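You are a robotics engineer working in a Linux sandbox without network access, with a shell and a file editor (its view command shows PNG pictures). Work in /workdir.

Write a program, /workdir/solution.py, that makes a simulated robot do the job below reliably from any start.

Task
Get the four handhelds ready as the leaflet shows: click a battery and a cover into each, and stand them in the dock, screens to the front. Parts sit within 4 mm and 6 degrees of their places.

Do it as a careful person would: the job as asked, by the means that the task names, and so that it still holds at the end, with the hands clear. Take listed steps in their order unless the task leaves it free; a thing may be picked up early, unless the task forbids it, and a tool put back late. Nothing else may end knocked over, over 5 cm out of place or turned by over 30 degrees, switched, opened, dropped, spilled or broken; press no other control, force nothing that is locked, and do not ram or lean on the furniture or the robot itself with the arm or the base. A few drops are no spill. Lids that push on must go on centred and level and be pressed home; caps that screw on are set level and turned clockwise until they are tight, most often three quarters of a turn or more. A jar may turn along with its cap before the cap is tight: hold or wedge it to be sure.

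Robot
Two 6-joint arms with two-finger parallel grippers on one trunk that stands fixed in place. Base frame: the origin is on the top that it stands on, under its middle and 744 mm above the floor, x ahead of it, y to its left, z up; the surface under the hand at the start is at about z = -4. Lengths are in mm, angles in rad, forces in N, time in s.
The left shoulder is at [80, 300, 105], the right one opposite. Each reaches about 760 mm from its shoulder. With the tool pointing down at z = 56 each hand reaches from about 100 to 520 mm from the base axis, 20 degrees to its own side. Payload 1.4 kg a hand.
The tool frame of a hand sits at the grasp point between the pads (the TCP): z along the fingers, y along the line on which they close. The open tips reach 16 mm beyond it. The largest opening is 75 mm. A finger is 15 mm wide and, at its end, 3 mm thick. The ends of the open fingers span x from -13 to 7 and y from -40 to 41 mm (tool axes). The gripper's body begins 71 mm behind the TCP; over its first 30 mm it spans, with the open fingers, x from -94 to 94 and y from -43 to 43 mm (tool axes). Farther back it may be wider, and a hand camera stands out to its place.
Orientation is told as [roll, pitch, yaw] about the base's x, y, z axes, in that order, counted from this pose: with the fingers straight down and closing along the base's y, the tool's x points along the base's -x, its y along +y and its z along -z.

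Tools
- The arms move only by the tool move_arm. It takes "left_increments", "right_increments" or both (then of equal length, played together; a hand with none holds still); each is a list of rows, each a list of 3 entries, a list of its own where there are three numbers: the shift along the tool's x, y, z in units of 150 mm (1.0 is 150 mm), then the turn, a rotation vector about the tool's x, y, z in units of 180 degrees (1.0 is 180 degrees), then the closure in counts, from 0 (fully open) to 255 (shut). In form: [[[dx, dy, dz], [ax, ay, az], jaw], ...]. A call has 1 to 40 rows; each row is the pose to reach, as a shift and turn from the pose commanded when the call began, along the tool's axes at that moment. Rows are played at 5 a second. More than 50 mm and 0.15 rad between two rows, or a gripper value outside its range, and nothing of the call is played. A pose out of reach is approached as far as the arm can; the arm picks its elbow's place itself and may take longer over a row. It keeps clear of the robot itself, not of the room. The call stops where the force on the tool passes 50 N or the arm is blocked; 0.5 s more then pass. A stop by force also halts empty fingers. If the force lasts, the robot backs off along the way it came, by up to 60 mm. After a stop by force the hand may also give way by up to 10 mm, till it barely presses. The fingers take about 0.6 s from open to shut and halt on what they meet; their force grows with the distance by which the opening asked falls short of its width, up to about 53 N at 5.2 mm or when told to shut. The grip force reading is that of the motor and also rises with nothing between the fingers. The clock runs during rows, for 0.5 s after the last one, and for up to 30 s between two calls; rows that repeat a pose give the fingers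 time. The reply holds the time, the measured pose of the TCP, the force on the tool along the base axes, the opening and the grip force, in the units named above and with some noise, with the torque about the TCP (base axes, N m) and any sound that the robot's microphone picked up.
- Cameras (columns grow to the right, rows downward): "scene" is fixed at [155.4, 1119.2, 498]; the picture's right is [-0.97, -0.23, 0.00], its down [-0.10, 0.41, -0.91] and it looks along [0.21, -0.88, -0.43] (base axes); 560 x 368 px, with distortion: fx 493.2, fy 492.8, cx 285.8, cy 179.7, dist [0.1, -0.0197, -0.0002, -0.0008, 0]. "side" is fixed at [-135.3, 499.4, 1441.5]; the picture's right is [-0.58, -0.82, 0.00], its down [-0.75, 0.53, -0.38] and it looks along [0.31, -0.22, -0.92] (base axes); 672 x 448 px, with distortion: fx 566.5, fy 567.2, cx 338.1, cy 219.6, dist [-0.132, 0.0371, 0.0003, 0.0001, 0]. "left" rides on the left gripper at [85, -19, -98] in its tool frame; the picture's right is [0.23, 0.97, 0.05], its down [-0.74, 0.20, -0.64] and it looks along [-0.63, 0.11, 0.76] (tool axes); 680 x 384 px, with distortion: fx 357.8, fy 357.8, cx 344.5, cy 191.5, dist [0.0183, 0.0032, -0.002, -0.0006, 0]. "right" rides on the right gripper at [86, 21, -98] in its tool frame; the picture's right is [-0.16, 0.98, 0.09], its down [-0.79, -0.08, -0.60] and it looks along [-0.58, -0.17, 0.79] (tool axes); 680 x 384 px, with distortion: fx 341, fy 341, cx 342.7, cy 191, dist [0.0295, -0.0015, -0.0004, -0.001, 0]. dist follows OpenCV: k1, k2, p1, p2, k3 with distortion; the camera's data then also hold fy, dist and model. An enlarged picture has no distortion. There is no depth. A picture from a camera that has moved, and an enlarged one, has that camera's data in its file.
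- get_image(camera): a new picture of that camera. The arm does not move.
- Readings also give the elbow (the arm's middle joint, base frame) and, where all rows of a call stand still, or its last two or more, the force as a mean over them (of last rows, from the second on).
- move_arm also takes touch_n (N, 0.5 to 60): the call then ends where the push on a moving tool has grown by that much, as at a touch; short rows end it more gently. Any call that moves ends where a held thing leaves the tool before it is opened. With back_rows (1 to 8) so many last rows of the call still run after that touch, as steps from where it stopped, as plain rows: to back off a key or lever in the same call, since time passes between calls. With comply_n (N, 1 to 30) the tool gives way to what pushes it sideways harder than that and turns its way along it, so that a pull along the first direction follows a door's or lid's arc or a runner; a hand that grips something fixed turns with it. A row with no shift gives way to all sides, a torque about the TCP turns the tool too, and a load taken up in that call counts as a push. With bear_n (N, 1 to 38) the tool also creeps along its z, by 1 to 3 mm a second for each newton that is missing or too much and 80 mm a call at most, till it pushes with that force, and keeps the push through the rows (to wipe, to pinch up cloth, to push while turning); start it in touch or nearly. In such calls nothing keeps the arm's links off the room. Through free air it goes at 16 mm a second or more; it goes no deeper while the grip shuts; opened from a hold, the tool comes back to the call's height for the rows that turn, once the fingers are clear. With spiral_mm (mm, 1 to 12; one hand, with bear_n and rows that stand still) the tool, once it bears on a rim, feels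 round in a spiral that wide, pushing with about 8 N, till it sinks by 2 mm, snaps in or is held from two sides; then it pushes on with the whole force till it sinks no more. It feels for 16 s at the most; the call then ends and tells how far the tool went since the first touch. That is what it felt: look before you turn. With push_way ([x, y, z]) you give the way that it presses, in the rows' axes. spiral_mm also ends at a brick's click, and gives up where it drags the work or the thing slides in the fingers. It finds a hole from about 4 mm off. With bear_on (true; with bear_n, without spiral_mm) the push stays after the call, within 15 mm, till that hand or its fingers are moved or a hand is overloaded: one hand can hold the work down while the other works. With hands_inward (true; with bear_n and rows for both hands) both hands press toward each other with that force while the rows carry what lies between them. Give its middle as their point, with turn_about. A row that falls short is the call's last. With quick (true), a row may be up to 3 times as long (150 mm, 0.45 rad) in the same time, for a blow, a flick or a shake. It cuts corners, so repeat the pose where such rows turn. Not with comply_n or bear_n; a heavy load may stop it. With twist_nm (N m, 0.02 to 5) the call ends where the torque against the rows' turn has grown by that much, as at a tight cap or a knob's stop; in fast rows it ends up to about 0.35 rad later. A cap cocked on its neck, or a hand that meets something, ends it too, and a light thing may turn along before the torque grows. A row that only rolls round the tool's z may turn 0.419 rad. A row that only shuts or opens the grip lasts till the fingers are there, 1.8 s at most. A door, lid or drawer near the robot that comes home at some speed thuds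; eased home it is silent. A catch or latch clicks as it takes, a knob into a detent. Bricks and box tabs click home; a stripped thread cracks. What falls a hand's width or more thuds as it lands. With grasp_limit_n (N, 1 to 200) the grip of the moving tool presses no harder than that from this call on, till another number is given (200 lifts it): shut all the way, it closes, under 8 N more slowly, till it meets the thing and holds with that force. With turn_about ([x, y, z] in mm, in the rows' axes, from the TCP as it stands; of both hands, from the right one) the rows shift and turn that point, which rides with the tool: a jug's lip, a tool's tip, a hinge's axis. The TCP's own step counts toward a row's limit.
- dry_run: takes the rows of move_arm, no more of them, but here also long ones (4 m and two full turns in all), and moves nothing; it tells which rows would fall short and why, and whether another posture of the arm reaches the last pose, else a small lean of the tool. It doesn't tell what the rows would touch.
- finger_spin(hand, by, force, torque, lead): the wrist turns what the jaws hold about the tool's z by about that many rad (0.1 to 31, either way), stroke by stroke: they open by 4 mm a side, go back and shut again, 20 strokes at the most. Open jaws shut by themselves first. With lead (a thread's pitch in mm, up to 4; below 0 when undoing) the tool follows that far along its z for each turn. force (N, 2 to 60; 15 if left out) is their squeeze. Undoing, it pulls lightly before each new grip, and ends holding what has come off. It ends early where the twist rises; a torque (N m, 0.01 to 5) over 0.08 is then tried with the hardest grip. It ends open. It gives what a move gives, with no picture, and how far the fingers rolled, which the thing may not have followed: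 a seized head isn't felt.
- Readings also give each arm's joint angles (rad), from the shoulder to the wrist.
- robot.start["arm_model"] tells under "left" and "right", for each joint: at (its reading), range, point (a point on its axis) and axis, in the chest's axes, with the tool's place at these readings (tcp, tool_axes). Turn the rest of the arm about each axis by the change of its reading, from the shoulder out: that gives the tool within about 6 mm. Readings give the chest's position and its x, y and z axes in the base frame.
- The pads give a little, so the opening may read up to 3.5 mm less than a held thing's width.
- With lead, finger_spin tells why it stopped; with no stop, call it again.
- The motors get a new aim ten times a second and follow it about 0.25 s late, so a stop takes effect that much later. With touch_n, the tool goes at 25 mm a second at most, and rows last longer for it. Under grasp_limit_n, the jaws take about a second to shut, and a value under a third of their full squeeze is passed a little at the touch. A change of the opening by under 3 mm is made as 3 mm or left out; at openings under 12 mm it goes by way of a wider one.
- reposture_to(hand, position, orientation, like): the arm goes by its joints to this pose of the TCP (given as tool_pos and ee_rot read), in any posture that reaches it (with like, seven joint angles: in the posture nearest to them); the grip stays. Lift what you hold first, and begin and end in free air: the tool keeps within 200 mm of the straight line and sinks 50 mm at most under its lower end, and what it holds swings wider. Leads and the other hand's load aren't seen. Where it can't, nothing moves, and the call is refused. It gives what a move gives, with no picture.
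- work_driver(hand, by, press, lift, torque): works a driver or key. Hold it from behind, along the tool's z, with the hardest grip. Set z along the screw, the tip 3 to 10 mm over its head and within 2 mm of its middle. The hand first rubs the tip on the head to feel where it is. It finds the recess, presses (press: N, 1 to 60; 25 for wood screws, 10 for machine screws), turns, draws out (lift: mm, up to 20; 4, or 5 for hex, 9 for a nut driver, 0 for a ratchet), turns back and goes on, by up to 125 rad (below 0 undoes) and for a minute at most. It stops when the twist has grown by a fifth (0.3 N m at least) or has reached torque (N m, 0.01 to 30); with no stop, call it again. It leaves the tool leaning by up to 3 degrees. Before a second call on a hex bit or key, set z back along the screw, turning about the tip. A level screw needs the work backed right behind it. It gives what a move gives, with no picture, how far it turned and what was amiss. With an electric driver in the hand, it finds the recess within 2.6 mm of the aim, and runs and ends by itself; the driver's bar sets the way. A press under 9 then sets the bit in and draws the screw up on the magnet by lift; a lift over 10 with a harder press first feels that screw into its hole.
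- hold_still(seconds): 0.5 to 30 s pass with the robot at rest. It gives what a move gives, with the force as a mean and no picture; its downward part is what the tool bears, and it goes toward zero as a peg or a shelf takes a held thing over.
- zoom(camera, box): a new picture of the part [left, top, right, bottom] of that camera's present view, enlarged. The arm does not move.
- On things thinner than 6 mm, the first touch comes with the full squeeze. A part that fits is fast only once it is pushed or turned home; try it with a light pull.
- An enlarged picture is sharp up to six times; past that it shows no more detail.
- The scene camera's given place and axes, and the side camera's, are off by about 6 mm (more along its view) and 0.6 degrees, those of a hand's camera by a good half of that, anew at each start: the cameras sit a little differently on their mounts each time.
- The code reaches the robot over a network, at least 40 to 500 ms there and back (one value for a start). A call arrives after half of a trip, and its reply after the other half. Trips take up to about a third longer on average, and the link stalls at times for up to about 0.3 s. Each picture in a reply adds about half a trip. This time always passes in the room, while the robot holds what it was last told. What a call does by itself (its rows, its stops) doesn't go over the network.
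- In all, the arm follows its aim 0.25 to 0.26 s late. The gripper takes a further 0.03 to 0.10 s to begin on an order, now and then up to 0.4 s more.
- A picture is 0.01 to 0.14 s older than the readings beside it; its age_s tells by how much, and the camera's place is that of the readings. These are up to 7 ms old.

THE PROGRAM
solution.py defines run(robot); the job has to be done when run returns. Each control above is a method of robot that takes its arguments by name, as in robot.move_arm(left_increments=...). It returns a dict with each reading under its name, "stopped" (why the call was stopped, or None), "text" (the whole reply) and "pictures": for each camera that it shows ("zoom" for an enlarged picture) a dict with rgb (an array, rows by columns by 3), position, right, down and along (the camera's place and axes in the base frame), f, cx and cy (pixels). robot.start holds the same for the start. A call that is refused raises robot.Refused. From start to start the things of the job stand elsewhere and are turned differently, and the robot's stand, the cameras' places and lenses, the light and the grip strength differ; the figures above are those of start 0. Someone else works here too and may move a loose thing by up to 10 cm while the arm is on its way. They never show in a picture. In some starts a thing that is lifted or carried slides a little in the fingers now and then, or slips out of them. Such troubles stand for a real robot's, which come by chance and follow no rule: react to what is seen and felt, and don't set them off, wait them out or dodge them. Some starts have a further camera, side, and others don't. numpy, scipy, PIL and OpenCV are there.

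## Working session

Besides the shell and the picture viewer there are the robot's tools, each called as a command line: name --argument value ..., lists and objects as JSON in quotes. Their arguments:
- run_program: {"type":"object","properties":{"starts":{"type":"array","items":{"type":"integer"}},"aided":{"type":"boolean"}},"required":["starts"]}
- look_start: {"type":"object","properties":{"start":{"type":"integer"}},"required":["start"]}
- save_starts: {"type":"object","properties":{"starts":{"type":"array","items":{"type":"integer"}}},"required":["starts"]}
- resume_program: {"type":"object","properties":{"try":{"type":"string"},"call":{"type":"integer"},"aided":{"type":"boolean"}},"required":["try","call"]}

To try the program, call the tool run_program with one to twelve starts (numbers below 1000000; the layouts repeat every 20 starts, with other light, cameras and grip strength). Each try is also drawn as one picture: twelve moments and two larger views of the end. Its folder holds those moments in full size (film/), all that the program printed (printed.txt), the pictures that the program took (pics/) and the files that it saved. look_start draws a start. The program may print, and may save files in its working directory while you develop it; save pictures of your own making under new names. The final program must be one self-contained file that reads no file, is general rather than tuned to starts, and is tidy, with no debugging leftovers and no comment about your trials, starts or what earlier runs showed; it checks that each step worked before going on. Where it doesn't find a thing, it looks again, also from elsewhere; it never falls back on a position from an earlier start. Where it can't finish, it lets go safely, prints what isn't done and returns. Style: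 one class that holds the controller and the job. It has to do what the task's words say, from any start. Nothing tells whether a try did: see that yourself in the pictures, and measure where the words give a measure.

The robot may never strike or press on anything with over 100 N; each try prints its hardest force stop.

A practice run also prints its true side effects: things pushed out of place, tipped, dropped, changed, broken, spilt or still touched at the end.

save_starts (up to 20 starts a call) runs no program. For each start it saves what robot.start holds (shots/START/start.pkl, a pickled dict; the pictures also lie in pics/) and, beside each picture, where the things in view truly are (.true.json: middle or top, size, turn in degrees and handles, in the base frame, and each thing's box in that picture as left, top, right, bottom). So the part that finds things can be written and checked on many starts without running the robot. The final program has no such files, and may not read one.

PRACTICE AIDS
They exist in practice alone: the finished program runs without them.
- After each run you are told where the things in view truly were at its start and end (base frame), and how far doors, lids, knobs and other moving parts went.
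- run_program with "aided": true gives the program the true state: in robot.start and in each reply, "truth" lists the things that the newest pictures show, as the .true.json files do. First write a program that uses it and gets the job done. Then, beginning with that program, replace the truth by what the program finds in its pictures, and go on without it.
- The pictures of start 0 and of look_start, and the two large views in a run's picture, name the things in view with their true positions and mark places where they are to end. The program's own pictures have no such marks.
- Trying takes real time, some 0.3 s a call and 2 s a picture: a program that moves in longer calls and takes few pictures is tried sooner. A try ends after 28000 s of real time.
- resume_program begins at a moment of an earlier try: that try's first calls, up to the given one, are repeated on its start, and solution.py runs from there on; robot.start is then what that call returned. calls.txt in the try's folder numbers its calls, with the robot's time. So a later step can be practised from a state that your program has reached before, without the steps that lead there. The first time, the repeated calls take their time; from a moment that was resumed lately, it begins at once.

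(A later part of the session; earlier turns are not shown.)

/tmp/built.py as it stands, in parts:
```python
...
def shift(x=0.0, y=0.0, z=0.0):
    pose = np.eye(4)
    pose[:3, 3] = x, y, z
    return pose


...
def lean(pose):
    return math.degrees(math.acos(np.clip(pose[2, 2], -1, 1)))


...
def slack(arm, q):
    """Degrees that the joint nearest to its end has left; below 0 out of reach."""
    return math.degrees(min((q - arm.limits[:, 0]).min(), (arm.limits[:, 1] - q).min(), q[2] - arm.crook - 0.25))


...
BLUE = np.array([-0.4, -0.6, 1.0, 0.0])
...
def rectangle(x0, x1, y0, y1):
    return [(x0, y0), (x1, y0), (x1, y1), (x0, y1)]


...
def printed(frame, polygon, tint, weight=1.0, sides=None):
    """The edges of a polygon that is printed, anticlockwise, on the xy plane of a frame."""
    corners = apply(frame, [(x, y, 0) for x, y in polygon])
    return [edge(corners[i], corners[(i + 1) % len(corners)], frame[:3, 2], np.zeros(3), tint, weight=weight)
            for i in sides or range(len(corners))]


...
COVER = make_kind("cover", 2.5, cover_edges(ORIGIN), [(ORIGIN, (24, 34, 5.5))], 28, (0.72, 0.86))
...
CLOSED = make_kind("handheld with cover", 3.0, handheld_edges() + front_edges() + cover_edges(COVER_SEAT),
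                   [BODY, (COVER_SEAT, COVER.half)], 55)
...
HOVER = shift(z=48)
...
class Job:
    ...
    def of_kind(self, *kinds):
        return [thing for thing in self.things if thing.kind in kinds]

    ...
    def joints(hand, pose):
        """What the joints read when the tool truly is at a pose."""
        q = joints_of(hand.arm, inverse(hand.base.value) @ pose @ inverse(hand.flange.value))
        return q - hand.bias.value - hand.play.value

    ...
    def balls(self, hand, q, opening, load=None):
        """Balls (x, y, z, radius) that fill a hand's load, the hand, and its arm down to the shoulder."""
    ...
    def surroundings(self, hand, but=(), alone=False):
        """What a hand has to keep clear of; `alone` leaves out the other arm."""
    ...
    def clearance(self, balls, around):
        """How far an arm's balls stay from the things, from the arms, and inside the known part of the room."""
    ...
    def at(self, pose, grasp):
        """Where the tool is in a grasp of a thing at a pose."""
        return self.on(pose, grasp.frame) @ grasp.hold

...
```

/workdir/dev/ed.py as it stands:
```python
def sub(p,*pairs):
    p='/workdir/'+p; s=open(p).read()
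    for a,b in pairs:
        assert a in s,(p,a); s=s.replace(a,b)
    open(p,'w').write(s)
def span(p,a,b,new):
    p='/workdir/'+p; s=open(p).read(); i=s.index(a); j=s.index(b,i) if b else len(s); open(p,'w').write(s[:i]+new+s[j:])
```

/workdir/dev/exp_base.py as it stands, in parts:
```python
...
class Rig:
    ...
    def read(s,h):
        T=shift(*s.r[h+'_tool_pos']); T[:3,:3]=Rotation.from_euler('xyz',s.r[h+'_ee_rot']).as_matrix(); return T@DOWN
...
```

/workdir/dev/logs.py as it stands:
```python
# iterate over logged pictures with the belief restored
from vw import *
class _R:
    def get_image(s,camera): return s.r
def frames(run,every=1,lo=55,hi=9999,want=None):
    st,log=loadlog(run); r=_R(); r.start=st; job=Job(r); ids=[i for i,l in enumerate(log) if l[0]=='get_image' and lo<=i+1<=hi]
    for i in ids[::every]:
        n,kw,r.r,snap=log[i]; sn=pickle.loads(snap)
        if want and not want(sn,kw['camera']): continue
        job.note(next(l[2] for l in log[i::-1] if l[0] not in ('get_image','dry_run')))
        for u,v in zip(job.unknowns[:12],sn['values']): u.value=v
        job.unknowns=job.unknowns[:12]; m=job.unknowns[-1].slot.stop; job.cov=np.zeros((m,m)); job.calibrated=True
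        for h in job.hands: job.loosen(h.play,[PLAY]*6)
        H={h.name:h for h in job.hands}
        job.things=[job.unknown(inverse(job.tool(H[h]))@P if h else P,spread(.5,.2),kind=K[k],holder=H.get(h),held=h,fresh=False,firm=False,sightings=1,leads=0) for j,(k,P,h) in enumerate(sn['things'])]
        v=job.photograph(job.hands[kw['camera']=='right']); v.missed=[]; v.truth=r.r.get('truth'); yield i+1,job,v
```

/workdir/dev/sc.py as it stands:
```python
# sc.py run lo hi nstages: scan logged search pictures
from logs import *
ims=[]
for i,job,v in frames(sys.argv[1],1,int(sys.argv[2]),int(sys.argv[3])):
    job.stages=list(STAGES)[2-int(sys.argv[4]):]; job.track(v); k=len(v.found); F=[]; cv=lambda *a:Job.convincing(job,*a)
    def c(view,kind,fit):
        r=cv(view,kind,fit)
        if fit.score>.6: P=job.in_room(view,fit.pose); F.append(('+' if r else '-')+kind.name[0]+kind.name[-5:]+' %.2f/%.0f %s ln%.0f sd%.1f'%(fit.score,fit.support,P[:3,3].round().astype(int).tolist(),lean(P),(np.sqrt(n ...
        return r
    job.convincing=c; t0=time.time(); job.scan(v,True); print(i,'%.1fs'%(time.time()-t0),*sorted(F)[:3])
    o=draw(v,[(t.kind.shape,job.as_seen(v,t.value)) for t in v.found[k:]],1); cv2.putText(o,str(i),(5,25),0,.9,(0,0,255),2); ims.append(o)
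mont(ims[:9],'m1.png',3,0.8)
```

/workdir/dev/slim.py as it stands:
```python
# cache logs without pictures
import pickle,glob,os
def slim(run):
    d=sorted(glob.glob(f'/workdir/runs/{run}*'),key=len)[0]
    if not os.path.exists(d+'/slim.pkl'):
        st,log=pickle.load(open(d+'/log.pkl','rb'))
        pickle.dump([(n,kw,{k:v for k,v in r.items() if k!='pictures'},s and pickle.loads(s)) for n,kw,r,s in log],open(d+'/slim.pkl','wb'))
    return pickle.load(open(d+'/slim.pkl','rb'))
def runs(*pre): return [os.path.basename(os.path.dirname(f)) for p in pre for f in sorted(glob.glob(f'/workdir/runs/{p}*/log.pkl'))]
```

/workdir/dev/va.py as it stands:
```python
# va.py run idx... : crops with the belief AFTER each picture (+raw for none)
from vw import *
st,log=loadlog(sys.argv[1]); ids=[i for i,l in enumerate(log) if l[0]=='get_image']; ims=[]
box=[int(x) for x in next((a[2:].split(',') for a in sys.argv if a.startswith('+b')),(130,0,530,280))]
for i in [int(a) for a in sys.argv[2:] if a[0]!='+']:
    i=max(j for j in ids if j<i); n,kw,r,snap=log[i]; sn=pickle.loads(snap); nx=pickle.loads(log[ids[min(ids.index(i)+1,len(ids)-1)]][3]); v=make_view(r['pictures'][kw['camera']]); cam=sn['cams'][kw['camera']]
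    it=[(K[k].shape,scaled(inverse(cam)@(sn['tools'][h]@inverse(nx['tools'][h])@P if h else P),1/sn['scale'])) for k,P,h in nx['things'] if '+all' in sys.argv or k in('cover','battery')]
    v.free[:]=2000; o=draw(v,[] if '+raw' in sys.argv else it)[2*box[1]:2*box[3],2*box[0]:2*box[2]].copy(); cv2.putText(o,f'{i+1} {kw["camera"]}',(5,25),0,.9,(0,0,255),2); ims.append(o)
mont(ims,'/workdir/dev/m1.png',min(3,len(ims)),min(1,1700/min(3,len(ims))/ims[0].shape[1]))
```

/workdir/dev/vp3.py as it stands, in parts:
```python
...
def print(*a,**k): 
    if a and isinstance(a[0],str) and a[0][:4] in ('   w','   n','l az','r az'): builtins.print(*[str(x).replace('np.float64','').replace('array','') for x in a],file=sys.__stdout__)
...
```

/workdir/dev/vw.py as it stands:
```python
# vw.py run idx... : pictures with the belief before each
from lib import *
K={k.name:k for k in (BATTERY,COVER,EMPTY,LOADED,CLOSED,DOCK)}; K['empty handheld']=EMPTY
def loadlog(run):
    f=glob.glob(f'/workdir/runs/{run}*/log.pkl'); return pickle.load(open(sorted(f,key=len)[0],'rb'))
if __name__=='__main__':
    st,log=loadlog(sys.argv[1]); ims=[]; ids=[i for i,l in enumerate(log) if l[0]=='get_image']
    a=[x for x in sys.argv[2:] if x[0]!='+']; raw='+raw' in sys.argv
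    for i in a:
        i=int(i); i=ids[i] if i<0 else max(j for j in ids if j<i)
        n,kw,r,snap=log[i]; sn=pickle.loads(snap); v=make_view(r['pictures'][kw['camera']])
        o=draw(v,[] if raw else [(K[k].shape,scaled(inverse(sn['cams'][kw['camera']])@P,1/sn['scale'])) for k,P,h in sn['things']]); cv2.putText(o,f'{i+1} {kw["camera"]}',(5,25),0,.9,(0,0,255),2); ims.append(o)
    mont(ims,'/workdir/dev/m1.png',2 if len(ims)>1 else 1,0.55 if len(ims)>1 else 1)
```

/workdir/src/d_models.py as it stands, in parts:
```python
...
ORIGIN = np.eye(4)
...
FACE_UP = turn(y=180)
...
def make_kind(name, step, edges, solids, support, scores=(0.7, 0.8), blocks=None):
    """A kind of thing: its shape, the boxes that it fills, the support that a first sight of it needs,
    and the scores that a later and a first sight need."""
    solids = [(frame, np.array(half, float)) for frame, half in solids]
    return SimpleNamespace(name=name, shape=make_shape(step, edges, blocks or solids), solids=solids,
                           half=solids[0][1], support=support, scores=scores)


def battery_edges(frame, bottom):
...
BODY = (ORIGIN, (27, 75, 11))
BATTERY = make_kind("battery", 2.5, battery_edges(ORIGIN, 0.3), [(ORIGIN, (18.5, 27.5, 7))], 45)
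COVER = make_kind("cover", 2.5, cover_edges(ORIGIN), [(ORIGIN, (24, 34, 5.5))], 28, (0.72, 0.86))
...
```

View /workdir/dev/m1.png

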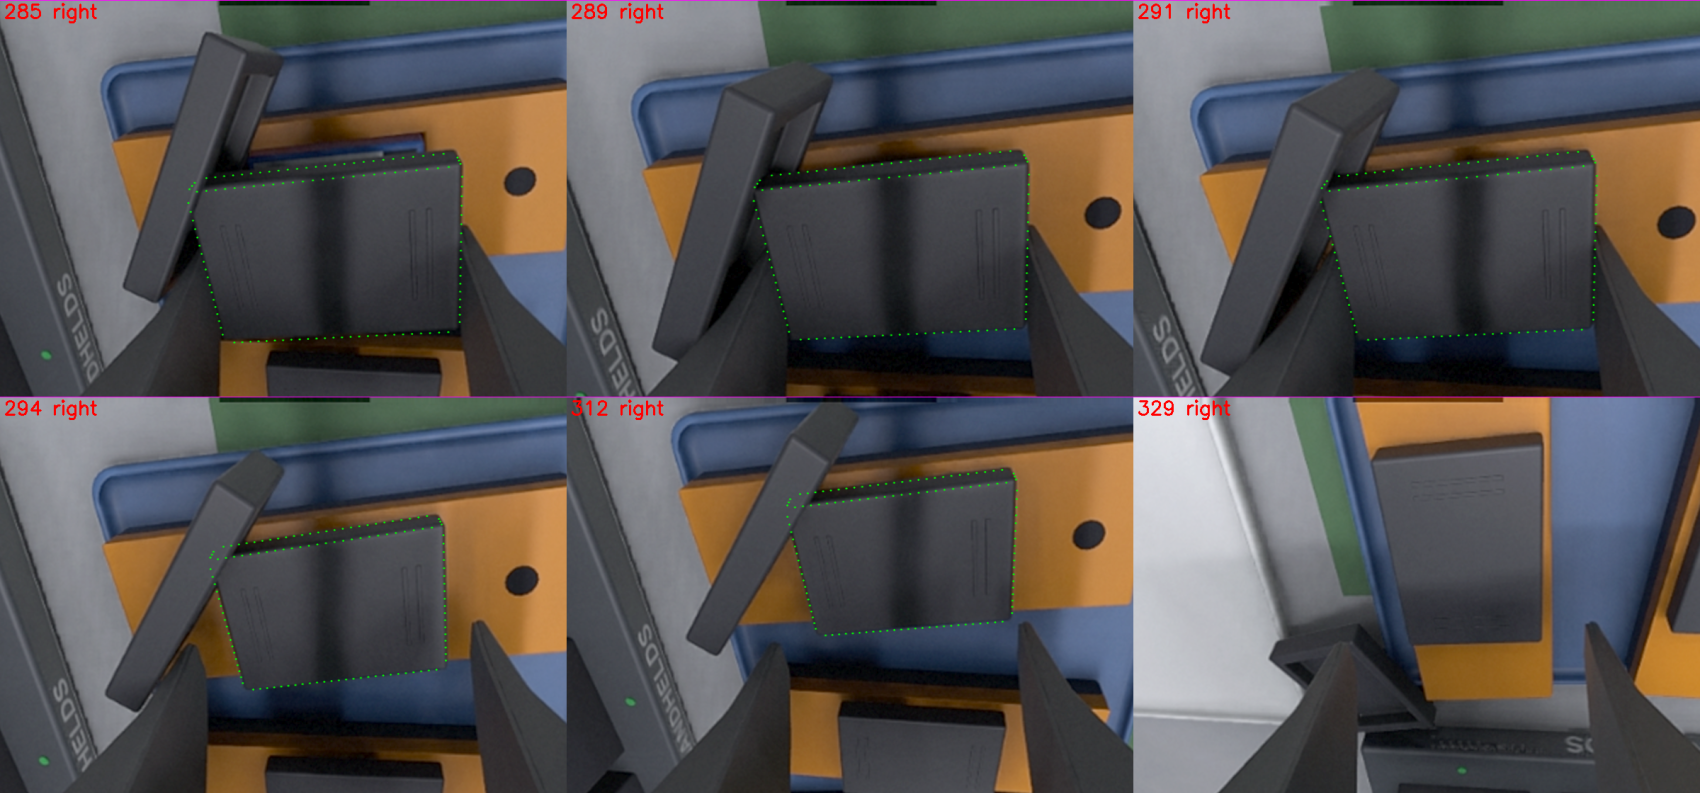

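```bash
cd /workdir && for f in runs/02[0356]*/trace.txt; do echo -n "$(basename $(dirname $f) | sed s/_start/./):$(grep -o 'snap' $f | wc -l) "; done; echo; cat runs/*/trace.txt | grep -o "heard:.*" | sort | uniq -c; cd dev; python va.py 026_start79 467 470 479 +all; cp m1.png /tmp/1.png;  python va.py 026_start77 295 297 300 302 305 319; python - <<'E'
import cv2,numpy as np
cv2.imwrite('m1.png',np.vstack([cv2.imread('/tmp/1.png'),cv2.imread('m1.png')]))
E
```

```text
020.15:8 020.2:8 020.3:8 020.6:8 020.7:8 020.8:8 023.41:8 023.45:8 023.49:8 023.51:8 023.53:8 023.54:8 023.56:8 023.57:8 023.58:8 023.59:3 025.56:8 025.59:8 025.60:8 025.61:8 025.62:8 025.63:8 025.64:8 025.65:8 025.66:8 025.67:8 025.68:8 025.69:8 026.69:6 026.70:8 026.71:3 026.73:7 026.74:8 026.75:8 026.76:8 026.77:8 026.79:8 
    313 heard: snap
      1 heard: snap stopped in row 2 (left hand): the force on the tool passed its limit at 50 N (the readings are from after the stop); the commanded pose is now the measured one
      1 heard: snap stopped in row 2 (right hand): the force on the tool passed its limit at 50 N (the readings are from after the stop); the commanded pose is now the measured one
```

View /workdir/dev/m1.png

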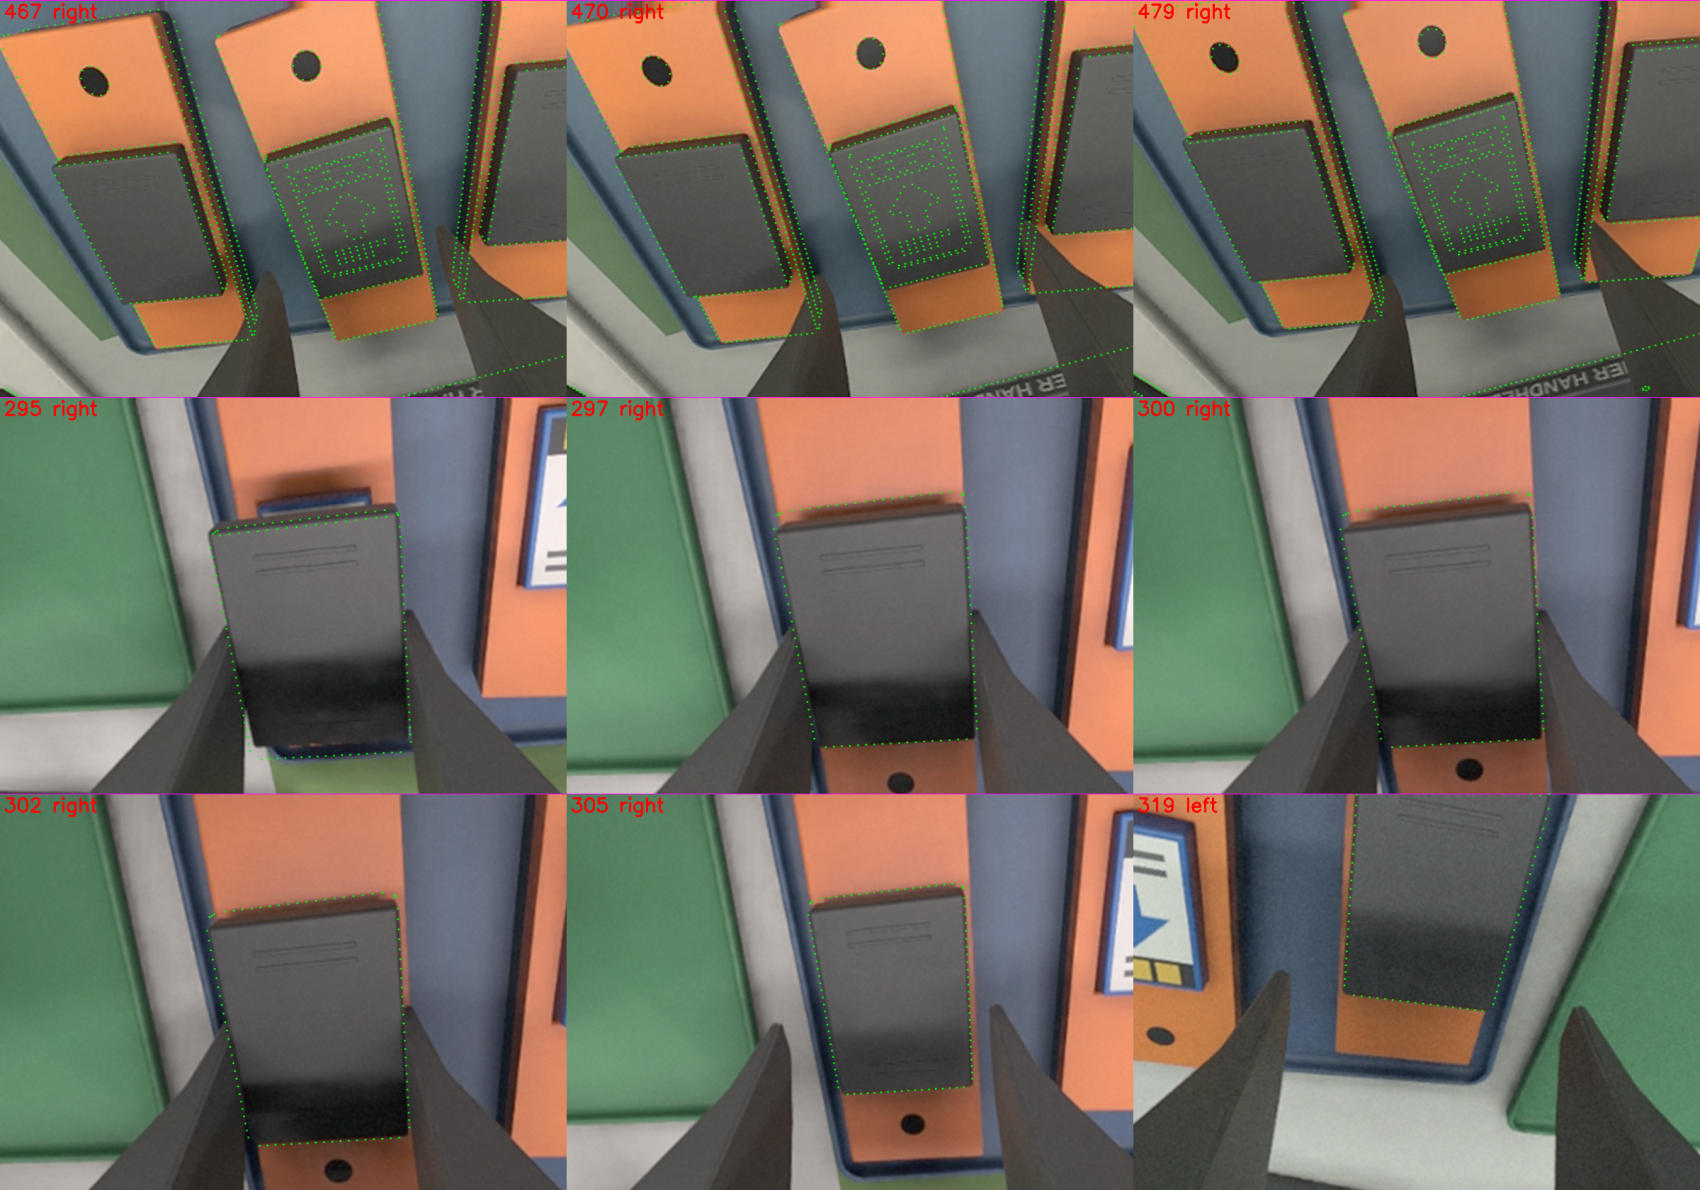

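```bash
cd /workdir && grep -B8 -A14 "row 1 steps" runs/026_start77/trace.txt | cut -c1-130; echo; grep -A22 "INJECT #111" runs/026_start74/trace.txt | cut -c1-130; echo; grep -B8 -A3 "held up" runs/026_start75/trace.txt | cut -c1-130; echo; grep -A16 "INJECT" runs/026_start71/trace.txt | cut -c1-130; echo; grep -A5 "INJECT #269" runs/026_start73/trace.txt | cut -c1-130
```

```text
#378 t446 PRESS cove[226, 182, 22] battH[227, 182, 5] 
   #382 l F [ 1.3  0.3 11.3] z 42.9 op 14.7
   #383 l F [ 3.4  1.2 22.2] z 41.3 op 14.4 heard: snap
#386 t453 PICK R coveH[277, -86, 5] g(-90,0,y5)
#396 t464 HAND_OVER coveH[277, -86, 50] [355, -100, 128, 11] g(90,-35,y36)
   #411 slid [-0.   1.2  1.1 -0.2  0.1  0.2]
#413 t486 STAND coveH[355, -99, 118] 0
Setback INJECT #415 coveH[419, 12, 143] lean 74
Setback: row 1 steps farther than a row can; nothing moved.
#417 t492 STAND coveH[420, 11, 147] 1
   #420 held not seen by left [(0.04, 90), (0.05, 80), (0.18, 83)]
   #423 held not seen by right [(0.41, 131), (0.43, 131), (0.67, 156), (0.99, 39), (1.0, 100)]
   #427 held not seen by right [(0.11, 126), (0.48, 137), (0.66, 150), (0.99, 40), (1.0, 100)]
   #429 held not seen by right [(0.11, 110), (0.43, 115), (0.64, 145), (1.0, 40), (1.0, 100)]
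   #431 held not seen by right [(0.1, 108), (0.32, 105), (0.49, 110), (1.0, 40), (1.0, 100)]
Setback: a handheld didn't get to the bottom of its pocket.
#432 t511 STAND coveH[470, 94, 128] 2
   #437 held not seen by left [(0.05, 89), (0.11, 77), (0.11, 86)]
   #440 held not seen by right [(0.08, 133), (0.36, 146), (0.65, 168)]
   #444 held not seen by right [(0.06, 128), (0.35, 128), (0.39, 143)]
   #446 held not seen by right [(0.08, 116), (0.38, 134), (0.48, 146)]
   #448 held not seen by right [(0.07, 95), (0.41, 129), (0.65, 161)]
   #451 missed coveH[463, 12, 85]

Setback INJECT #111 batt[315, 124, 62] lean 0
Setback: a battery slipped out of the fingers.
#113 t202 SEARCH
   #116 discover batt[321, 127, 33] lean 0 score 1.00
#116 t206 PICK L batt[337, 354, 9] g(180,0,y0)
#125 t227 LAY_DOWN batt[336, 355, 55] [154, 0, 6, -150]
#133 t240 PICK L batt[351, 288, 9] g(180,0,y0)
#141 t255 INSERT batt[352, 288, 56] emptH[288, 41, 13]  0
#152 t270 PRESS batt[288, 41, 30] emptH[288, 41, 13] 
   #162 r F [ 2.5  2.2 10.8] z 46.0 op 14.4 heard: snap
#165 t292 PICK R batt[155, 0, 5] g(-90,0,y5)
#174 t308 INSERT batt[156, 0, 52] emptH[290, 125, 13]  0
   #178 r F [-0.7  3.4 11.8] z 56.1 op 35.7
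   misfit [ 3.22 20.28  0.59]
   #180 r F [-6.2 -3.8 17.3] z 54.9 op 35.7
Setback: the right hand was held up.
#181 t318 INSERT batt[292, 127, 47] emptH[290, 126, 13]  0
   #185 r F [ 0.2  4.3 10.7] z 56.5 op 35.7
   misfit [ 1.35 20.1   0.55]
   #187 r F [-4.8 -3.9 13. ] z 54.8 op 35.7
   misfit [ 1.36 19.8   0.75]
   #189 r F [-6.  -3.8 20.5] z 54.7 op 36.1
Setback: the right hand was held up.

#114 t178 PICK R batt[295, -15, 33] g(-90,0,y5)
#122 t192 INSERT batt[295, -15, 77] emptH[244, -84, 15]  0
#132 t203 PRESS batt[244, -84, 33] emptH[244, -84, 15] 
   #139 r F [ 1.5  0.5 13.4] z 52.4 op 14.3
   #140 r F [ 2.9  0.4 19.2] z 51.1 op 14.3
   #141 r F [ 2.7  0.4 22.9] z 47.5 op 14.3 heard: snap
#144 t216 PICK L batt[190, 342, 12] g(180,0,y0)
   #150 l F [0.2 1.1 0. ] z 75.5 op 59.4 left hand out of reach, approached as far as the arm can: row 1 (row 1: the arm would mee
Setback: the left hand was held up.
#150 t228 PICK L batt[216, 415, 12] g(90,0,y-5)
#159 t244 INSERT batt[217, 416, 58] emptH[243, -5, 16]  0
#170 t263 PRESS batt[243, -6, 32] emptH[243, -6, 16] 

Setback INJECT #152 batt[347, 105, 64] lean 1
Setback: a battery slipped out of the fingers.
#154 t218 SEARCH
   #157 discover batt[358, 102, 35] lean 7 score 1.00
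#157 t222 PICK L batt[358, 102, 35] g(180,0,y0)
#166 t238 INSERT batt[359, 100, 81] emptH[316, 31, 14]  0
   misfit [ 1.43 13.83  0.2 ]
#185 t254 PRESS batt[316, 32, 33] emptH[316, 32, 14] 
   #194 r F [4.7 4.  7. ] z 53.7 op 14.2
   #195 r F [ 3.6  3.8 10.3] z 53.1 op 14.2
   #196 r F [ 3.1  1.4 14.3] z 50.8 op 14.2
   #197 r F [ 4.5  0.8 18.4] z 50.0 op 14.2
   #198 r F [ 2.5  1.2 23.2] z 48.8 op 14.2
   #199 r F [ 2.5  0.4 22.2] z 45.4 op 14.2 heard: snap
#202 t276 PICK L batt[372, 347, 11] g(180,10,y0)
   #207 missed batt[372, 347, 11]
Setback: a battery is no longer at its place.

Setback INJECT #269 cove[321, 51, 60] lean 0
Setback: a cover slipped out of the fingers.
#271 t376 SEARCH
   #277 discover cove[363, 51, 15] lean 31 score 0.99
   #334 discover cove[346, -174, 7] lean 0 score 1.00
#334 t505 PICK R cove[346, -174, 7] g(90,20,y-5)
```

```bash
cd /workdir && sed -n '/#207/,$p' runs/026_start71/trace.txt | cut -c1-130 | head -30; sed -n '/#451/,/STAND/p' runs/026_start77/trace.txt | cut -c1-130; cd dev; export OMP_NUM_THREADS=1 OPENBLAS_NUM_THREADS=1; cat > t4.py <<'E'
from logs import *
for run,kind in (('026_start73',COVER),('026_start75',CLOSED)):
    st,log=loadlog(run); last=max(i for i,l in enumerate(log) if l[0]=='get_image')+1; del log
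    for i,job,v in frames(run,1,last,last):
        t=max(job.of_kind(kind),key=lambda t:lean(t.value)); print(t.value.round(2))
        for h in job.hands:
            ar=job.surroundings(h,alone=True); out=[]
            for g in kind.grasps:
                tool=job.at(t.value,g)
                if tool[2,2]>0: continue
                q=job.joints(h,tool); s=min(slack(h.arm,q),slack(h.arm,job.joints(h,HOVER@tool)))
                out.append('%.0f/%.0f'%(s,job.clearance(job.balls(h,q,g.width*job.scale+6),ar)[0]))
            print(h.name,*out)
E
python t4.py
```

```text
   #207 missed batt[372, 347, 11]
Setback: a battery is no longer at its place.
#207 t284 SEARCH
   #210 discover batt[329, 300, 11] lean 0 score 0.99
#210 t291 PICK L batt[329, 300, 11] g(90,0,y-5)
#218 t303 INSERT batt[328, 300, 57] emptH[312, -106, 15]  0
   #230 missed batt[312, -107, 34]
Setback: a battery is no longer at its place.
#230 t317 SEARCH
   #235 missed emptH[312, -106, 14]
   #318 discover emptH[312, -101, 15] lean 0 score 0.81
   #362 discover cove[577, 401, 22] lean 15 score 0.87
   #443 missed cove[577, 402, 22]
Setback: a battery can't be found.
Not done: 1 of the handhelds lack their battery; 4 of the handhelds lack their cover; 4 of the handhelds aren't in the dock.
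    cover [ 238.4 -335.7    9.9] 98.8 0.1
    cover [ 255.7 -242.7    9.9] 154.2 0.0
    cover [ 360.2 -248.2    9.7] -3.3 0.0
    cover [ 332.7 -343.1    9.8] 41.4 0.1
    dock [478.2  -1.    0.6] -90.6 0.2
    handheld with battery [307.3 124.9  14.9] -100.0 0.4
    handheld with battery [315.2  31.6  14.9] 90.4 0.6
    handheld with battery [311.  -36.4  14.9] 91.8 0.4
    handheld without battery [ 312.  -101.1   14.9] 95.3 0.2
   #451 missed coveH[463, 12, 85]
Setback: a handheld with cover is no longer at its place.
#451 t532 SEARCH
   #461 discover coveH[397, 16, 37] lean 154 score 0.82
#461 t549 PICK L coveH[250, 101, 5] g(90,0,y-5)
#471 t565 HAND_OVER coveH[252, 101, 50] [312, 95, 150, -177] g(90,-35,y48)
   #486 slid [-0.1 -0.3  2.  -0.1  0.1  0.1]
#488 t589 STAND coveH[309, 97, 141] 3
[[  0.84  -0.16   0.52 362.61]
 [  0.14   0.99   0.09  50.48]
 [ -0.53  -0.     0.85  14.71]
 [  0.     0.     0.     1.  ]]
left -31/-16 -37/-25 -17/-7 -1/-7 -16/-17 -4/-24 -32/-18 -44/-16 -28/3 -23/3 -39/2 -50/-18 -31/-15 -35/-13 -22/-18 -4/-19
right -29/-14 -36/-17 -23/-14 -18/-8 -30/-17 -34/-19 -27/-14 -23/-10 -35/-21 -28/3 -42/-23 -49/-25 -34/-8 -30/-20 -37/-13 -41/-17
[[  0.12   0.99   0.   602.47]
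 [  0.99  -0.12  -0.    11.89]
 [ -0.     0.    -1.    21.93]
 [  0.     0.     0.     1.  ]]
left -15/-19 -16/-23 -15/-19 -15/-21 -39/-28 -37/-26 -41/-30 -45/-27 -32/-47 -21/-32 -40/-45 -33/-46 -21/-30 -40/-46
right -15/-39 -16/-27 -15/-39 -15/-27 -21/-35 -19/-28 -24/-39 -32/-32 -31/-24 -21/-31 -39/-25 -31/-23 -21/-30 -39/-26
```

```bash
cd /workdir/dev; export OMP_NUM_THREADS=1 OPENBLAS_NUM_THREADS=1; cat calls.py | head -20; python calls.py 026_start71 219 231 | cut -c1-190; python va.py 026_start71 222 224 227 230 236 244 +all
```

```text
# calls.py run a b : raw calls with truth of nearest things
from vw import *
st,log=loadlog(sys.argv[1])
for i in range(int(sys.argv[2])-1,min(len(log),int(sys.argv[3]))):
    n,kw,r,snap=log[i]
    if n=='get_image':
        sn=pickle.loads(snap); T=sn['tools'][kw['camera']]
        near=sorted(r.get('truth') or [],key=lambda t:np.linalg.norm(np.array(t['centre'])-T[:3,3]))
        near=[t for t in near if 'tray' not in t['name']][:2]
        print(i+1,'img',kw['camera'],T[:3,3].round(1),[(t['name'],t['centre'],t['yaw']) for t in near])
    elif n=='move_arm':
        for h in ('left','right'):
            if h+'_increments' in kw:
                rows=kw[h+'_increments']; print(i+1,h[0],len(rows),(np.array(rows[-1][0])*150).round(1),(np.array(rows[-1][1])*180).round(1),rows[-1][2],'->',r[h+'_tool_pos'],'F',r[h+'_force'],'op',r[h+'_opening'],r['stopped'] or '',[l for l in r['text'].split('\n') if 'heard' in l] or '')
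    elif n!='dry_run': print(i+1,n,kw)
220 l 22 [-167.7 -374.1   -7.9] [ -0.6  -2.4 147.4] 255 -> [320.6, -102.7, 76.5] F [2.6, -4.4, 0.3] op 35.6  
221 img left [ 311.9 -102.    76.9] [('battery', [321.0, -98.0, 59.0], 95.0), ('handheld', [324.0, -102.0, 11.0], 95.0)]
222 l 3 [ 2.   2.9 25.2] [ 0.1  0.2 -0.5] 255 -> [322.5, -108.4, 53.6] F [-1.6, 2.9, -1.0] op 35.6  
223 l 1 [ 0.7 -2.1  2.3] [ 0.1 -0.2 -0.4] 255 -> [322.5, -105.1, 47.6] F [1.6, -4.3, 0.2] op 35.6  
224 l 1 [ 0.3  1.3 -3.5] [-0.4  0.2 -0.2] 255 -> [323.1, -107.2, 50.4] F [2.3, -5.3, 0.2] op 35.6  
225 img left [ 313.6 -106.4   49.8] [('battery', [324.0, -102.0, 33.0], 95.0), ('handheld', [324.0, -102.0, 11.0], 95.0)]
226 l 3 [-0.5 -0.9  6.3] [ 0.2 -0.2  0. ] 255 -> [322.6, -107.1, 47.3] F [1.2, -1.7, -0.2] op 35.6  
227 img left [ 313.3 -106.2   46.2] [('battery', [325.0, -102.0, 30.0], 95.0), ('handheld', [324.0, -102.0, 11.0], 95.0)]
228 l 2 [0. 0. 0.] [0. 0. 0.] 97 -> [323.0, -107.1, 47.2] F [1.1, -1.4, 0.4] op 46.5  
229 l 3 [  0.7   0.9 -30. ] [-0.  0. -0.] 97 -> [324.1, -107.4, 76.3] F [-2.2, 4.0, -1.6] op 46.5  
230 img left [ 315.  -106.8   75.9] [('battery', [323.0, -109.0, 29.0], -101.0), ('handheld', [324.0, -97.0, 11.0], 96.0)]
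```

View /workdir/dev/m1.png

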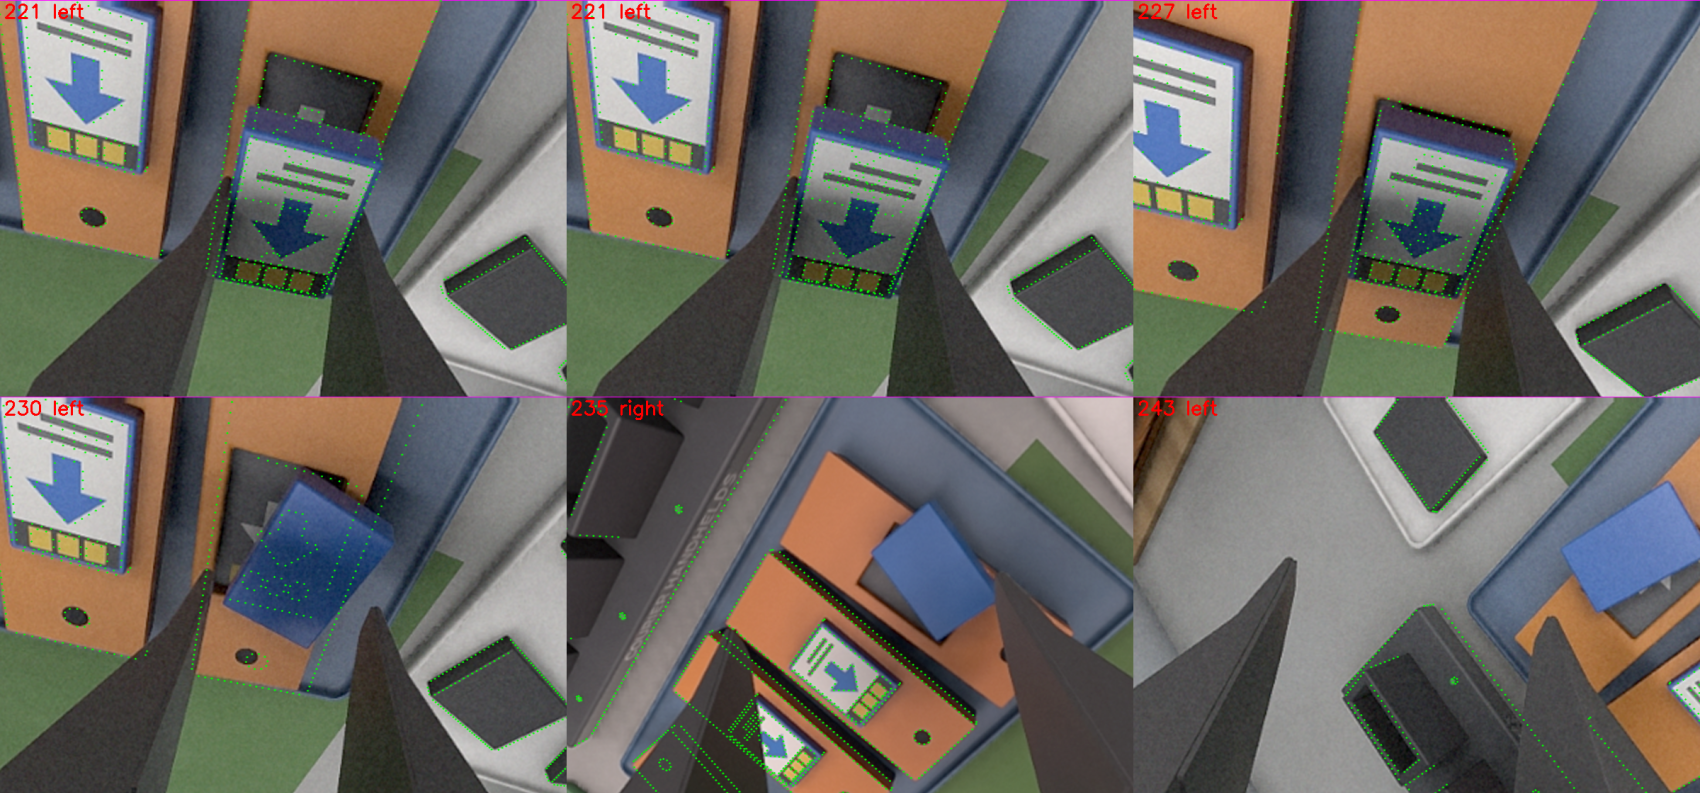

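```bash
cd /workdir/dev; export OMP_NUM_THREADS=1 OPENBLAS_NUM_THREADS=1; cat rel.py
```

```text
from lib import *
from slim import *
R={'battery':[],'cover':[]}
for run in runs(*sys.argv[1:]):
    log=slim(run); ids=[i for i,l in enumerate(log) if l[0]=='get_image']
    for a,b,c in zip(ids,ids[1:],ids[2:]):
        A,B,C=log[a][3],log[b][3],log[c][3]
        held=[t for t in A['things'] if t[2] and t[0] in R]
        if not held or any(t[2] for t in B['things']): continue
        k,P,h=held[0]; st=STAGES[k=='cover']
        def mis(S):
            H=min((t[1] for t in S['things'] if t[0].startswith('hand')),key=lambda H:gap(H,P)[0]); ps=[t[1] for t in S['things'] if t[0]==k and gap(t[1],P)[0]<30]
            if not ps or gap(H,P)[0]>45: return None,H
            return min((between(H@scaled(st.seat,S['scale'])@turn(z=y),ps[0]) for y in st.yaws),key=lambda v:v[3:]@v[3:])*[1,1,1,57.3,57.3,57.3],H
        (m0,H0),(m1,H1)=mis(B),mis(C)
        if m0 is None: continue
        F=next(l[2] for l in log[a::-1] if l[0]=='move_arm')[h+'_force']
        if m1 is None: m1=np.full(6,99)
        R[k].append((run,b+1,np.r_[math.hypot(*m0[:2]),m0[2],np.linalg.norm(m0[3:5]),abs(m0[5]),math.hypot(*m1[:2]),m1[2],np.linalg.norm(m1[3:]),gap(H0,H1)[0],F[2]]))
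for k,L in R.items():
    M=np.array([x[2] for x in L]); print(k,len(L),'before: side up tilt yaw | after: side up ang | host moved, Fz')
    for q in (0,10,50,90,100): print('  ',q,np.percentile(M,q,axis=0).round(1))
    for run,i,m in sorted(L,key=lambda x:-x[2][0])[:8]+[x for x in L if x[2][4]>1 or x[2][7]>2]: print('    ',run,i,m.round(1))
```

```bash
cd /workdir/dev; export OMP_NUM_THREADS=1 OPENBLAS_NUM_THREADS=1; python - <<'E'
s=open('rel.py').read()
i=s.index("    for run,i,m in sorted(L")
s=s[:i]+'''    for lo,hi in ((0,4),(4,5),(5,6),(6,7),(7,7.5),(7.5,20)):
        S=M[(M[:,1]>=lo)&(M[:,1]<hi)]
        if len(S): print('   up',lo,hi,'n',len(S),'med',np.median(S,0).round(1),'max host',S[:,7].max().round(1),'bad',(S[:,4]>2).sum())
    for run,i,m in [x for x in L if x[2][4]>1.5 or x[2][7]>2]: print('    ',run,i,m.round(1))
'''
open('rel.py','w').write(s)
E
python rel.py 020 023 025 026
```

```text
battery 148 before: side up tilt yaw | after: side up ang | host moved, Fz
   0 [ 0.   4.8  0.   0.   0.   5.1  0.1  0.  -2.7]
   10 [0.1 5.4 0.1 0.  0.1 5.8 0.2 0.2 1.2]
   50 [0.3 6.3 0.2 0.1 0.3 6.8 0.3 0.5 3. ]
   90 [0.7 7.1 0.4 0.3 0.6 8.1 0.6 1.  5.8]
   100 [  2.1   8.5   0.8   0.5 140.   99.  171.5   4.9   9.1]
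   up 4 5 n 3 med [0.7 4.9 0.1 0.2 0.5 5.1 0.3 0.8 5. ] max host 0.8 bad 0
   up 5 6 n 54 med [0.3 5.7 0.2 0.1 0.3 6.1 0.3 0.5 3.8] max host 4.9 bad 1
   up 6 7 n 71 med [0.3 6.5 0.2 0.1 0.3 6.9 0.4 0.5 2.8] max host 1.5 bad 0
   up 7 7.5 n 14 med [0.3 7.2 0.2 0.1 0.4 7.7 0.3 0.6 2. ] max host 1.0 bad 0
   up 7.5 20 n 6 med [0.5 8.  0.3 0.2 0.4 8.1 0.4 0.5 1. ] max host 1.1 bad 1
     020_start6 173 [0.2 5.7 0.6 0.3 0.5 5.9 0.3 3.  3.2]
     023_start59 200 [  2.1   5.8   0.6   0.1 140.   99.  171.5   3.5   1.4]
     026_start71 230 [  0.9   8.3   0.3   0.2 140.   99.  171.5   0.   -0.2]
     026_start79 292 [0.6 5.3 0.5 0.4 0.5 5.8 0.3 4.9 5.7]
cover 144 before: side up tilt yaw | after: side up ang | host moved, Fz
   0 [ 0.1  1.3  0.   0.   0.  -0.4  0.1  0.  -1.8]
   10 [ 0.2  3.7  0.1  0.   0.1  0.4  0.3  0.1 -0.2]
   50 [0.6 5.2 0.2 0.1 0.4 0.9 0.6 0.3 0.9]
   90 [1.1 7.3 0.5 0.3 0.7 1.4 1.6 0.6 2. ]
   100 [1.8 8.8 1.2 0.5 4.7 7.6 4.1 3.2 6.6]
   up 0 4 n 19 med [0.6 3.3 0.2 0.2 0.4 0.7 0.5 0.4 0.4] max host 1.0 bad 0
   up 4 5 n 35 med [0.6 4.7 0.2 0.1 0.3 0.9 0.6 0.2 1. ] max host 1.2 bad 1
   up 5 6 n 58 med [0.7 5.4 0.2 0.1 0.4 0.9 0.6 0.3 1.1] max host 0.9 bad 1
   up 6 7 n 13 med [0.5 6.5 0.2 0.1 0.4 0.9 0.6 0.2 0.9] max host 0.6 bad 1
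   up 7 7.5 n 8 med [0.3 7.3 0.2 0.1 0.3 1.2 0.4 0.4 1.6] max host 0.8 bad 0
   up 7.5 20 n 11 med [0.7 8.1 0.3 0.1 0.4 0.9 0.6 0.2 1.1] max host 3.2 bad 0
     023_start57 347 [0.6 8.6 1.  0.1 1.8 3.4 0.5 3.2 6.6]
     025_start60 276 [0.7 5.2 0.1 0.3 3.1 6.8 3.9 0.2 1.1]
     025_start60 299 [1.  4.8 0.2 0.  4.7 7.6 4.1 0.2 1.3]
     026_start77 305 [1.1 6.5 0.8 0.  2.  4.4 3.4 0.6 0.1]
```

```bash
cd /workdir/dev; export OMP_NUM_THREADS=1 OPENBLAS_NUM_THREADS=1; python sc.py 026_start71 230 275 2 | cut -c1-200
```

```text
230 2.2s -bttery 0.69/26 [307, -105, 14] ln101 sd5.1 -bttery 0.71/31 [310, -124, 27] ln173 sd6.1 -bttery 0.72/21 [300, -67, 12] ln96 sd10.0
235 2.3s -bttery 0.63/11 [237, 0, 22] ln91 sd8.8 -bttery 0.82/23 [310, -102, 23] ln90 sd8.9 -bttery 0.99/23 [310, -113, 33] ln179 sd3.1
238 2.5s -bttery 0.67/21 [263, -155, 22] ln90 sd11.0 -bttery 0.82/29 [310, -102, 22] ln89 sd6.1 -bttery 0.98/29 [310, -113, 32] ln178 sd2.8
243 2.0s -bttery 0.64/23 [255, -73, 22] ln90 sd4.3 -bttery 1.00/37 [311, -113, 31] ln179 sd2.7 -bttery 1.00/37 [311, -113, 31] ln180 sd2.7
246 2.1s -bttery 0.74/28 [280, -70, 18] ln92 sd9.7 -bttery 0.81/25 [311, -127, 19] ln81 sd8.4 -bttery 0.94/26 [313, -113, 31] ln177 sd3.0
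251 2.2s -bttery 0.68/21 [180, -184, 35] ln180 sd12.0 -bttery 0.69/21 [271, -71, 21] ln92 sd7.9 -bttery 0.81/22 [228, -56, 26] ln88 sd9.5
254 2.2s -bttery 0.70/29 [262, -72, 25] ln86 sd8.4 -bttery 0.82/28 [311, -104, 21] ln101 sd2.8 -bttery 1.00/18 [310, -113, 32] ln177 sd4.1
259 2.1s -bttery 0.67/16 [272, -184, 37] ln180 sd9.2 -bttery 0.68/19 [233, -56, 17] ln91 sd5.3 -bttery 0.81/15 [272, -69, 22] ln91 sd9.9
262 1.7s -bttery 0.66/16 [374, -140, 29] ln174 sd7.2 -bttery 0.75/28 [312, -103, 19] ln95 sd2.2 -bttery 0.88/26 [309, -112, 31] ln178 sd3.9
267 1.9s -bttery 0.73/20 [258, -71, 18] ln97 sd10.9 -bttery 1.00/19 [310, -113, 31] ln179 sd3.7 -bttery 1.00/19 [310, -113, 32] ln179 sd3.7
270 2.0s -bttery 0.61/9 [249, -150, -7] ln176 sd8.9 -bttery 0.68/26 [229, -96, 16] ln83 sd10.0 -bttery 0.78/23 [233, -136, 22] ln90 sd9.2
275 2.0s -bttery 0.64/10 [384, -66, 22] ln90 sd9.8 -bttery 0.66/15 [288, -4, 22] ln90 sd8.8 -bttery 0.70/15 [328, -3, 19] ln90 sd9.8
```

```bash
cd /workdir/dev; export OMP_NUM_THREADS=1 OPENBLAS_NUM_THREADS=1; python - <<'E'
from ed import *
sub('src/d_models.py',('''BATTERY = make_kind("battery", 2.5, battery_edges(ORIGIN, 0.3), [(ORIGIN, (18.5, 27.5, 7))], 45)''',
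'''UNDERSIDE = printed(FACE_UP @ shift(z=6.7), rectangle(-18.3, 18.3, -27.3, 27.3), BLUE, 0.8)
BATTERY = make_kind("battery", 2.5, battery_edges(ORIGIN, 0.3) + UNDERSIDE, [(ORIGIN, (18.5, 27.5, 7))], 45)'''))
E
python sc.py 026_start71 230 262 2 | cut -c1-160; python sc.py 023_start59 200 240 2 | grep -o "+b[^-]*"
```

```text
230 2.1s +bttery 0.92/78 [311, -113, 32] ln174 sd1.0 -bttery 0.69/26 [307, -105, 14] ln101 sd5.1 -bttery 0.72/21 [300, -67, 12] ln96 sd10.0
235 2.3s -bttery 0.67/43 [311, -112, 31] ln127 sd1.3 -bttery 1.00/63 [310, -113, 33] ln176 sd2.0 -bttery 1.00/63 [310, -113, 33] ln176 sd2.0
238 2.6s -bttery 0.67/21 [263, -155, 22] ln90 sd11.0 -bttery 0.70/54 [369, -141, 28] ln167 sd3.5 -bttery 0.82/29 [310, -102, 22] ln89 sd6.1
243 2.0s -bttery 0.64/23 [255, -73, 22] ln90 sd4.3 -bttery 1.00/70 [310, -113, 32] ln175 sd2.4 -bttery 1.00/70 [310, -113, 32] ln175 sd2.4
246 1.9s -bttery 0.62/25 [372, -140, 14] ln179 sd2.5 -bttery 0.74/28 [280, -70, 18] ln92 sd9.7 -bttery 0.81/25 [311, -127, 19] ln81 sd8.4
251 2.3s -bttery 0.69/21 [271, -71, 21] ln92 sd7.9 -bttery 0.81/22 [228, -56, 26] ln88 sd9.5 -bttery 0.97/59 [310, -113, 31] ln175 sd1.5
254 2.5s -bttery 0.70/29 [262, -72, 25] ln86 sd8.4 -bttery 0.82/28 [311, -104, 21] ln101 sd2.8 -bttery 0.99/80 [310, -113, 32] ln168 sd2.0
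259 2.4s -bttery 0.68/19 [233, -56, 17] ln91 sd5.3 -bttery 0.81/15 [272, -69, 22] ln91 sd9.9 -bttery 1.00/73 [311, -114, 30] ln170 sd1.1
262 2.0s -bttery 0.63/41 [374, -140, 31] ln177 sd3.7 -bttery 0.63/41 [374, -140, 31] ln177 sd3.7 -bttery 0.75/28 [312, -103, 19] ln95 sd2.2
+bttery 0.88/115 [278, 34, 18] ln90 sd0.5 
```

```bash
cd /workdir; grep "held not seen" runs/02[0356]*/trace.txt | grep -v 026_start77 | sed 's/runs.//; s/.trace.txt://; s/held not seen by//' | cut -c1-110 | head -40; cd dev; export OMP_NUM_THREADS=1 OPENBLAS_NUM_THREADS=1; python va.py 026_start77 412 420 423 431 448 451 +all +b0,0,680,384
```

```text
020_start6   #274  right [(0.71, 76), (0.72, 77)]
020_start6   #282  right [(0.7, 78), (0.69, 79), (0.73, 19), (0.73, 19)]
020_start6   #287  right [(0.75, 80), (0.75, 78), (0.95, 47)]
020_start6   #451  left [(0.98, 97), (1.0, 54)]
020_start6   #491  left [(0.63, 113), (0.63, 114)]
023_start41   #478  right [(0.94, 70), (0.98, 18), (0.67, 11), (0.7, 12), (0.95, 101)]
023_start51   #334  right [(0.69, 62), (0.71, 65)]
023_start51   #565  left [(0.54, 38), (0.53, 39), (0.95, 4), (0.85, 136), (0.85, 136)]
023_start51   #567  left [(0.32, 10), (0.26, 9), (0.19, 75), (0.0, 0), (0.0, 0), (0.0, 0), (0.81, 124), (0.81,
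023_start51   #569  left [(0.42, 6), (0.18, 35), (0.26, 25), (0.0, 0), (0.0, 0), (0.0, 0), (0.81, 124), (0.81,
023_start53   #303  right [(0.68, 60), (0.68, 60)]
023_start54   #507  left [(0.45, 27), (0.46, 27), (0.53, 25), (0.39, 3), (0.38, 3), (1.0, 3), (0.84, 138), (0.
023_start54   #509  left [(0.32, 13), (0.31, 16), (0.49, 24), (0.0, 0), (0.0, 0), (0.0, 0), (0.82, 138), (0.82
023_start54   #511  left [(0.67, 44), (0.67, 44), (0.81, 137), (0.81, 137), (0.0, 0), (0.0, 0), (0.0, 0)]
023_start56   #524  left [(0.6, 61), (0.6, 62), (0.81, 3), (0.84, 7), (0.84, 124), (0.85, 127)]
023_start56   #541  right [(0.12, 152), (0.38, 156), (0.38, 156), (0.99, 92), (1.0, 70)]
023_start56   #556  right [(0.2, 143), (0.64, 133)]
023_start57   #307  right [(0.4, 58), (0.73, 62)]
023_start57   #311  right [(0.43, 59), (0.73, 63)]
023_start57   #314  right [(0.41, 58), (0.75, 62)]
023_start57   #316  right [(0.43, 59), (0.75, 61)]
023_start57   #318  right [(0.41, 58), (0.71, 60)]
023_start57   #322  right [(0.47, 60), (0.69, 60)]
023_start57   #326  right [(0.51, 58), (0.77, 68)]
023_start57   #328  right [(0.44, 59), (0.77, 59)]
023_start57   #332  right [(0.45, 59), (0.69, 62)]
023_start57   #334  right [(0.43, 58), (0.75, 61)]
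023_start57   #338  right [(0.61, 61), (0.73, 69)]
023_start57   #340  right [(0.58, 60), (0.73, 69)]
023_start57   #342  right [(0.59, 60), (0.73, 69)]
023_start57   #344  right [(0.56, 60), (0.74, 69)]
023_start58   #290  left [(0.49, 75), (0.65, 73)]
023_start58   #476  left [(0.66, 40), (0.66, 40), (0.91, 133), (0.87, 3), (0.87, 3)]
023_start58   #478  left [(0.65, 34), (0.65, 34), (0.88, 133), (0.88, 133), (0.0, 0), (0.0, 0), (0.0, 0)]
025_start66   #268  right [(0.61, 76), (0.61, 76)]
025_start66   #315  left [(0.6, 78), (0.6, 78)]
026_start69   #285  right [(0.59, 76), (0.65, 76)]
026_start73   #346  right [(0.62, 66), (0.65, 66), (0.33, 27), (0.33, 27), (0.23, 25)]
```

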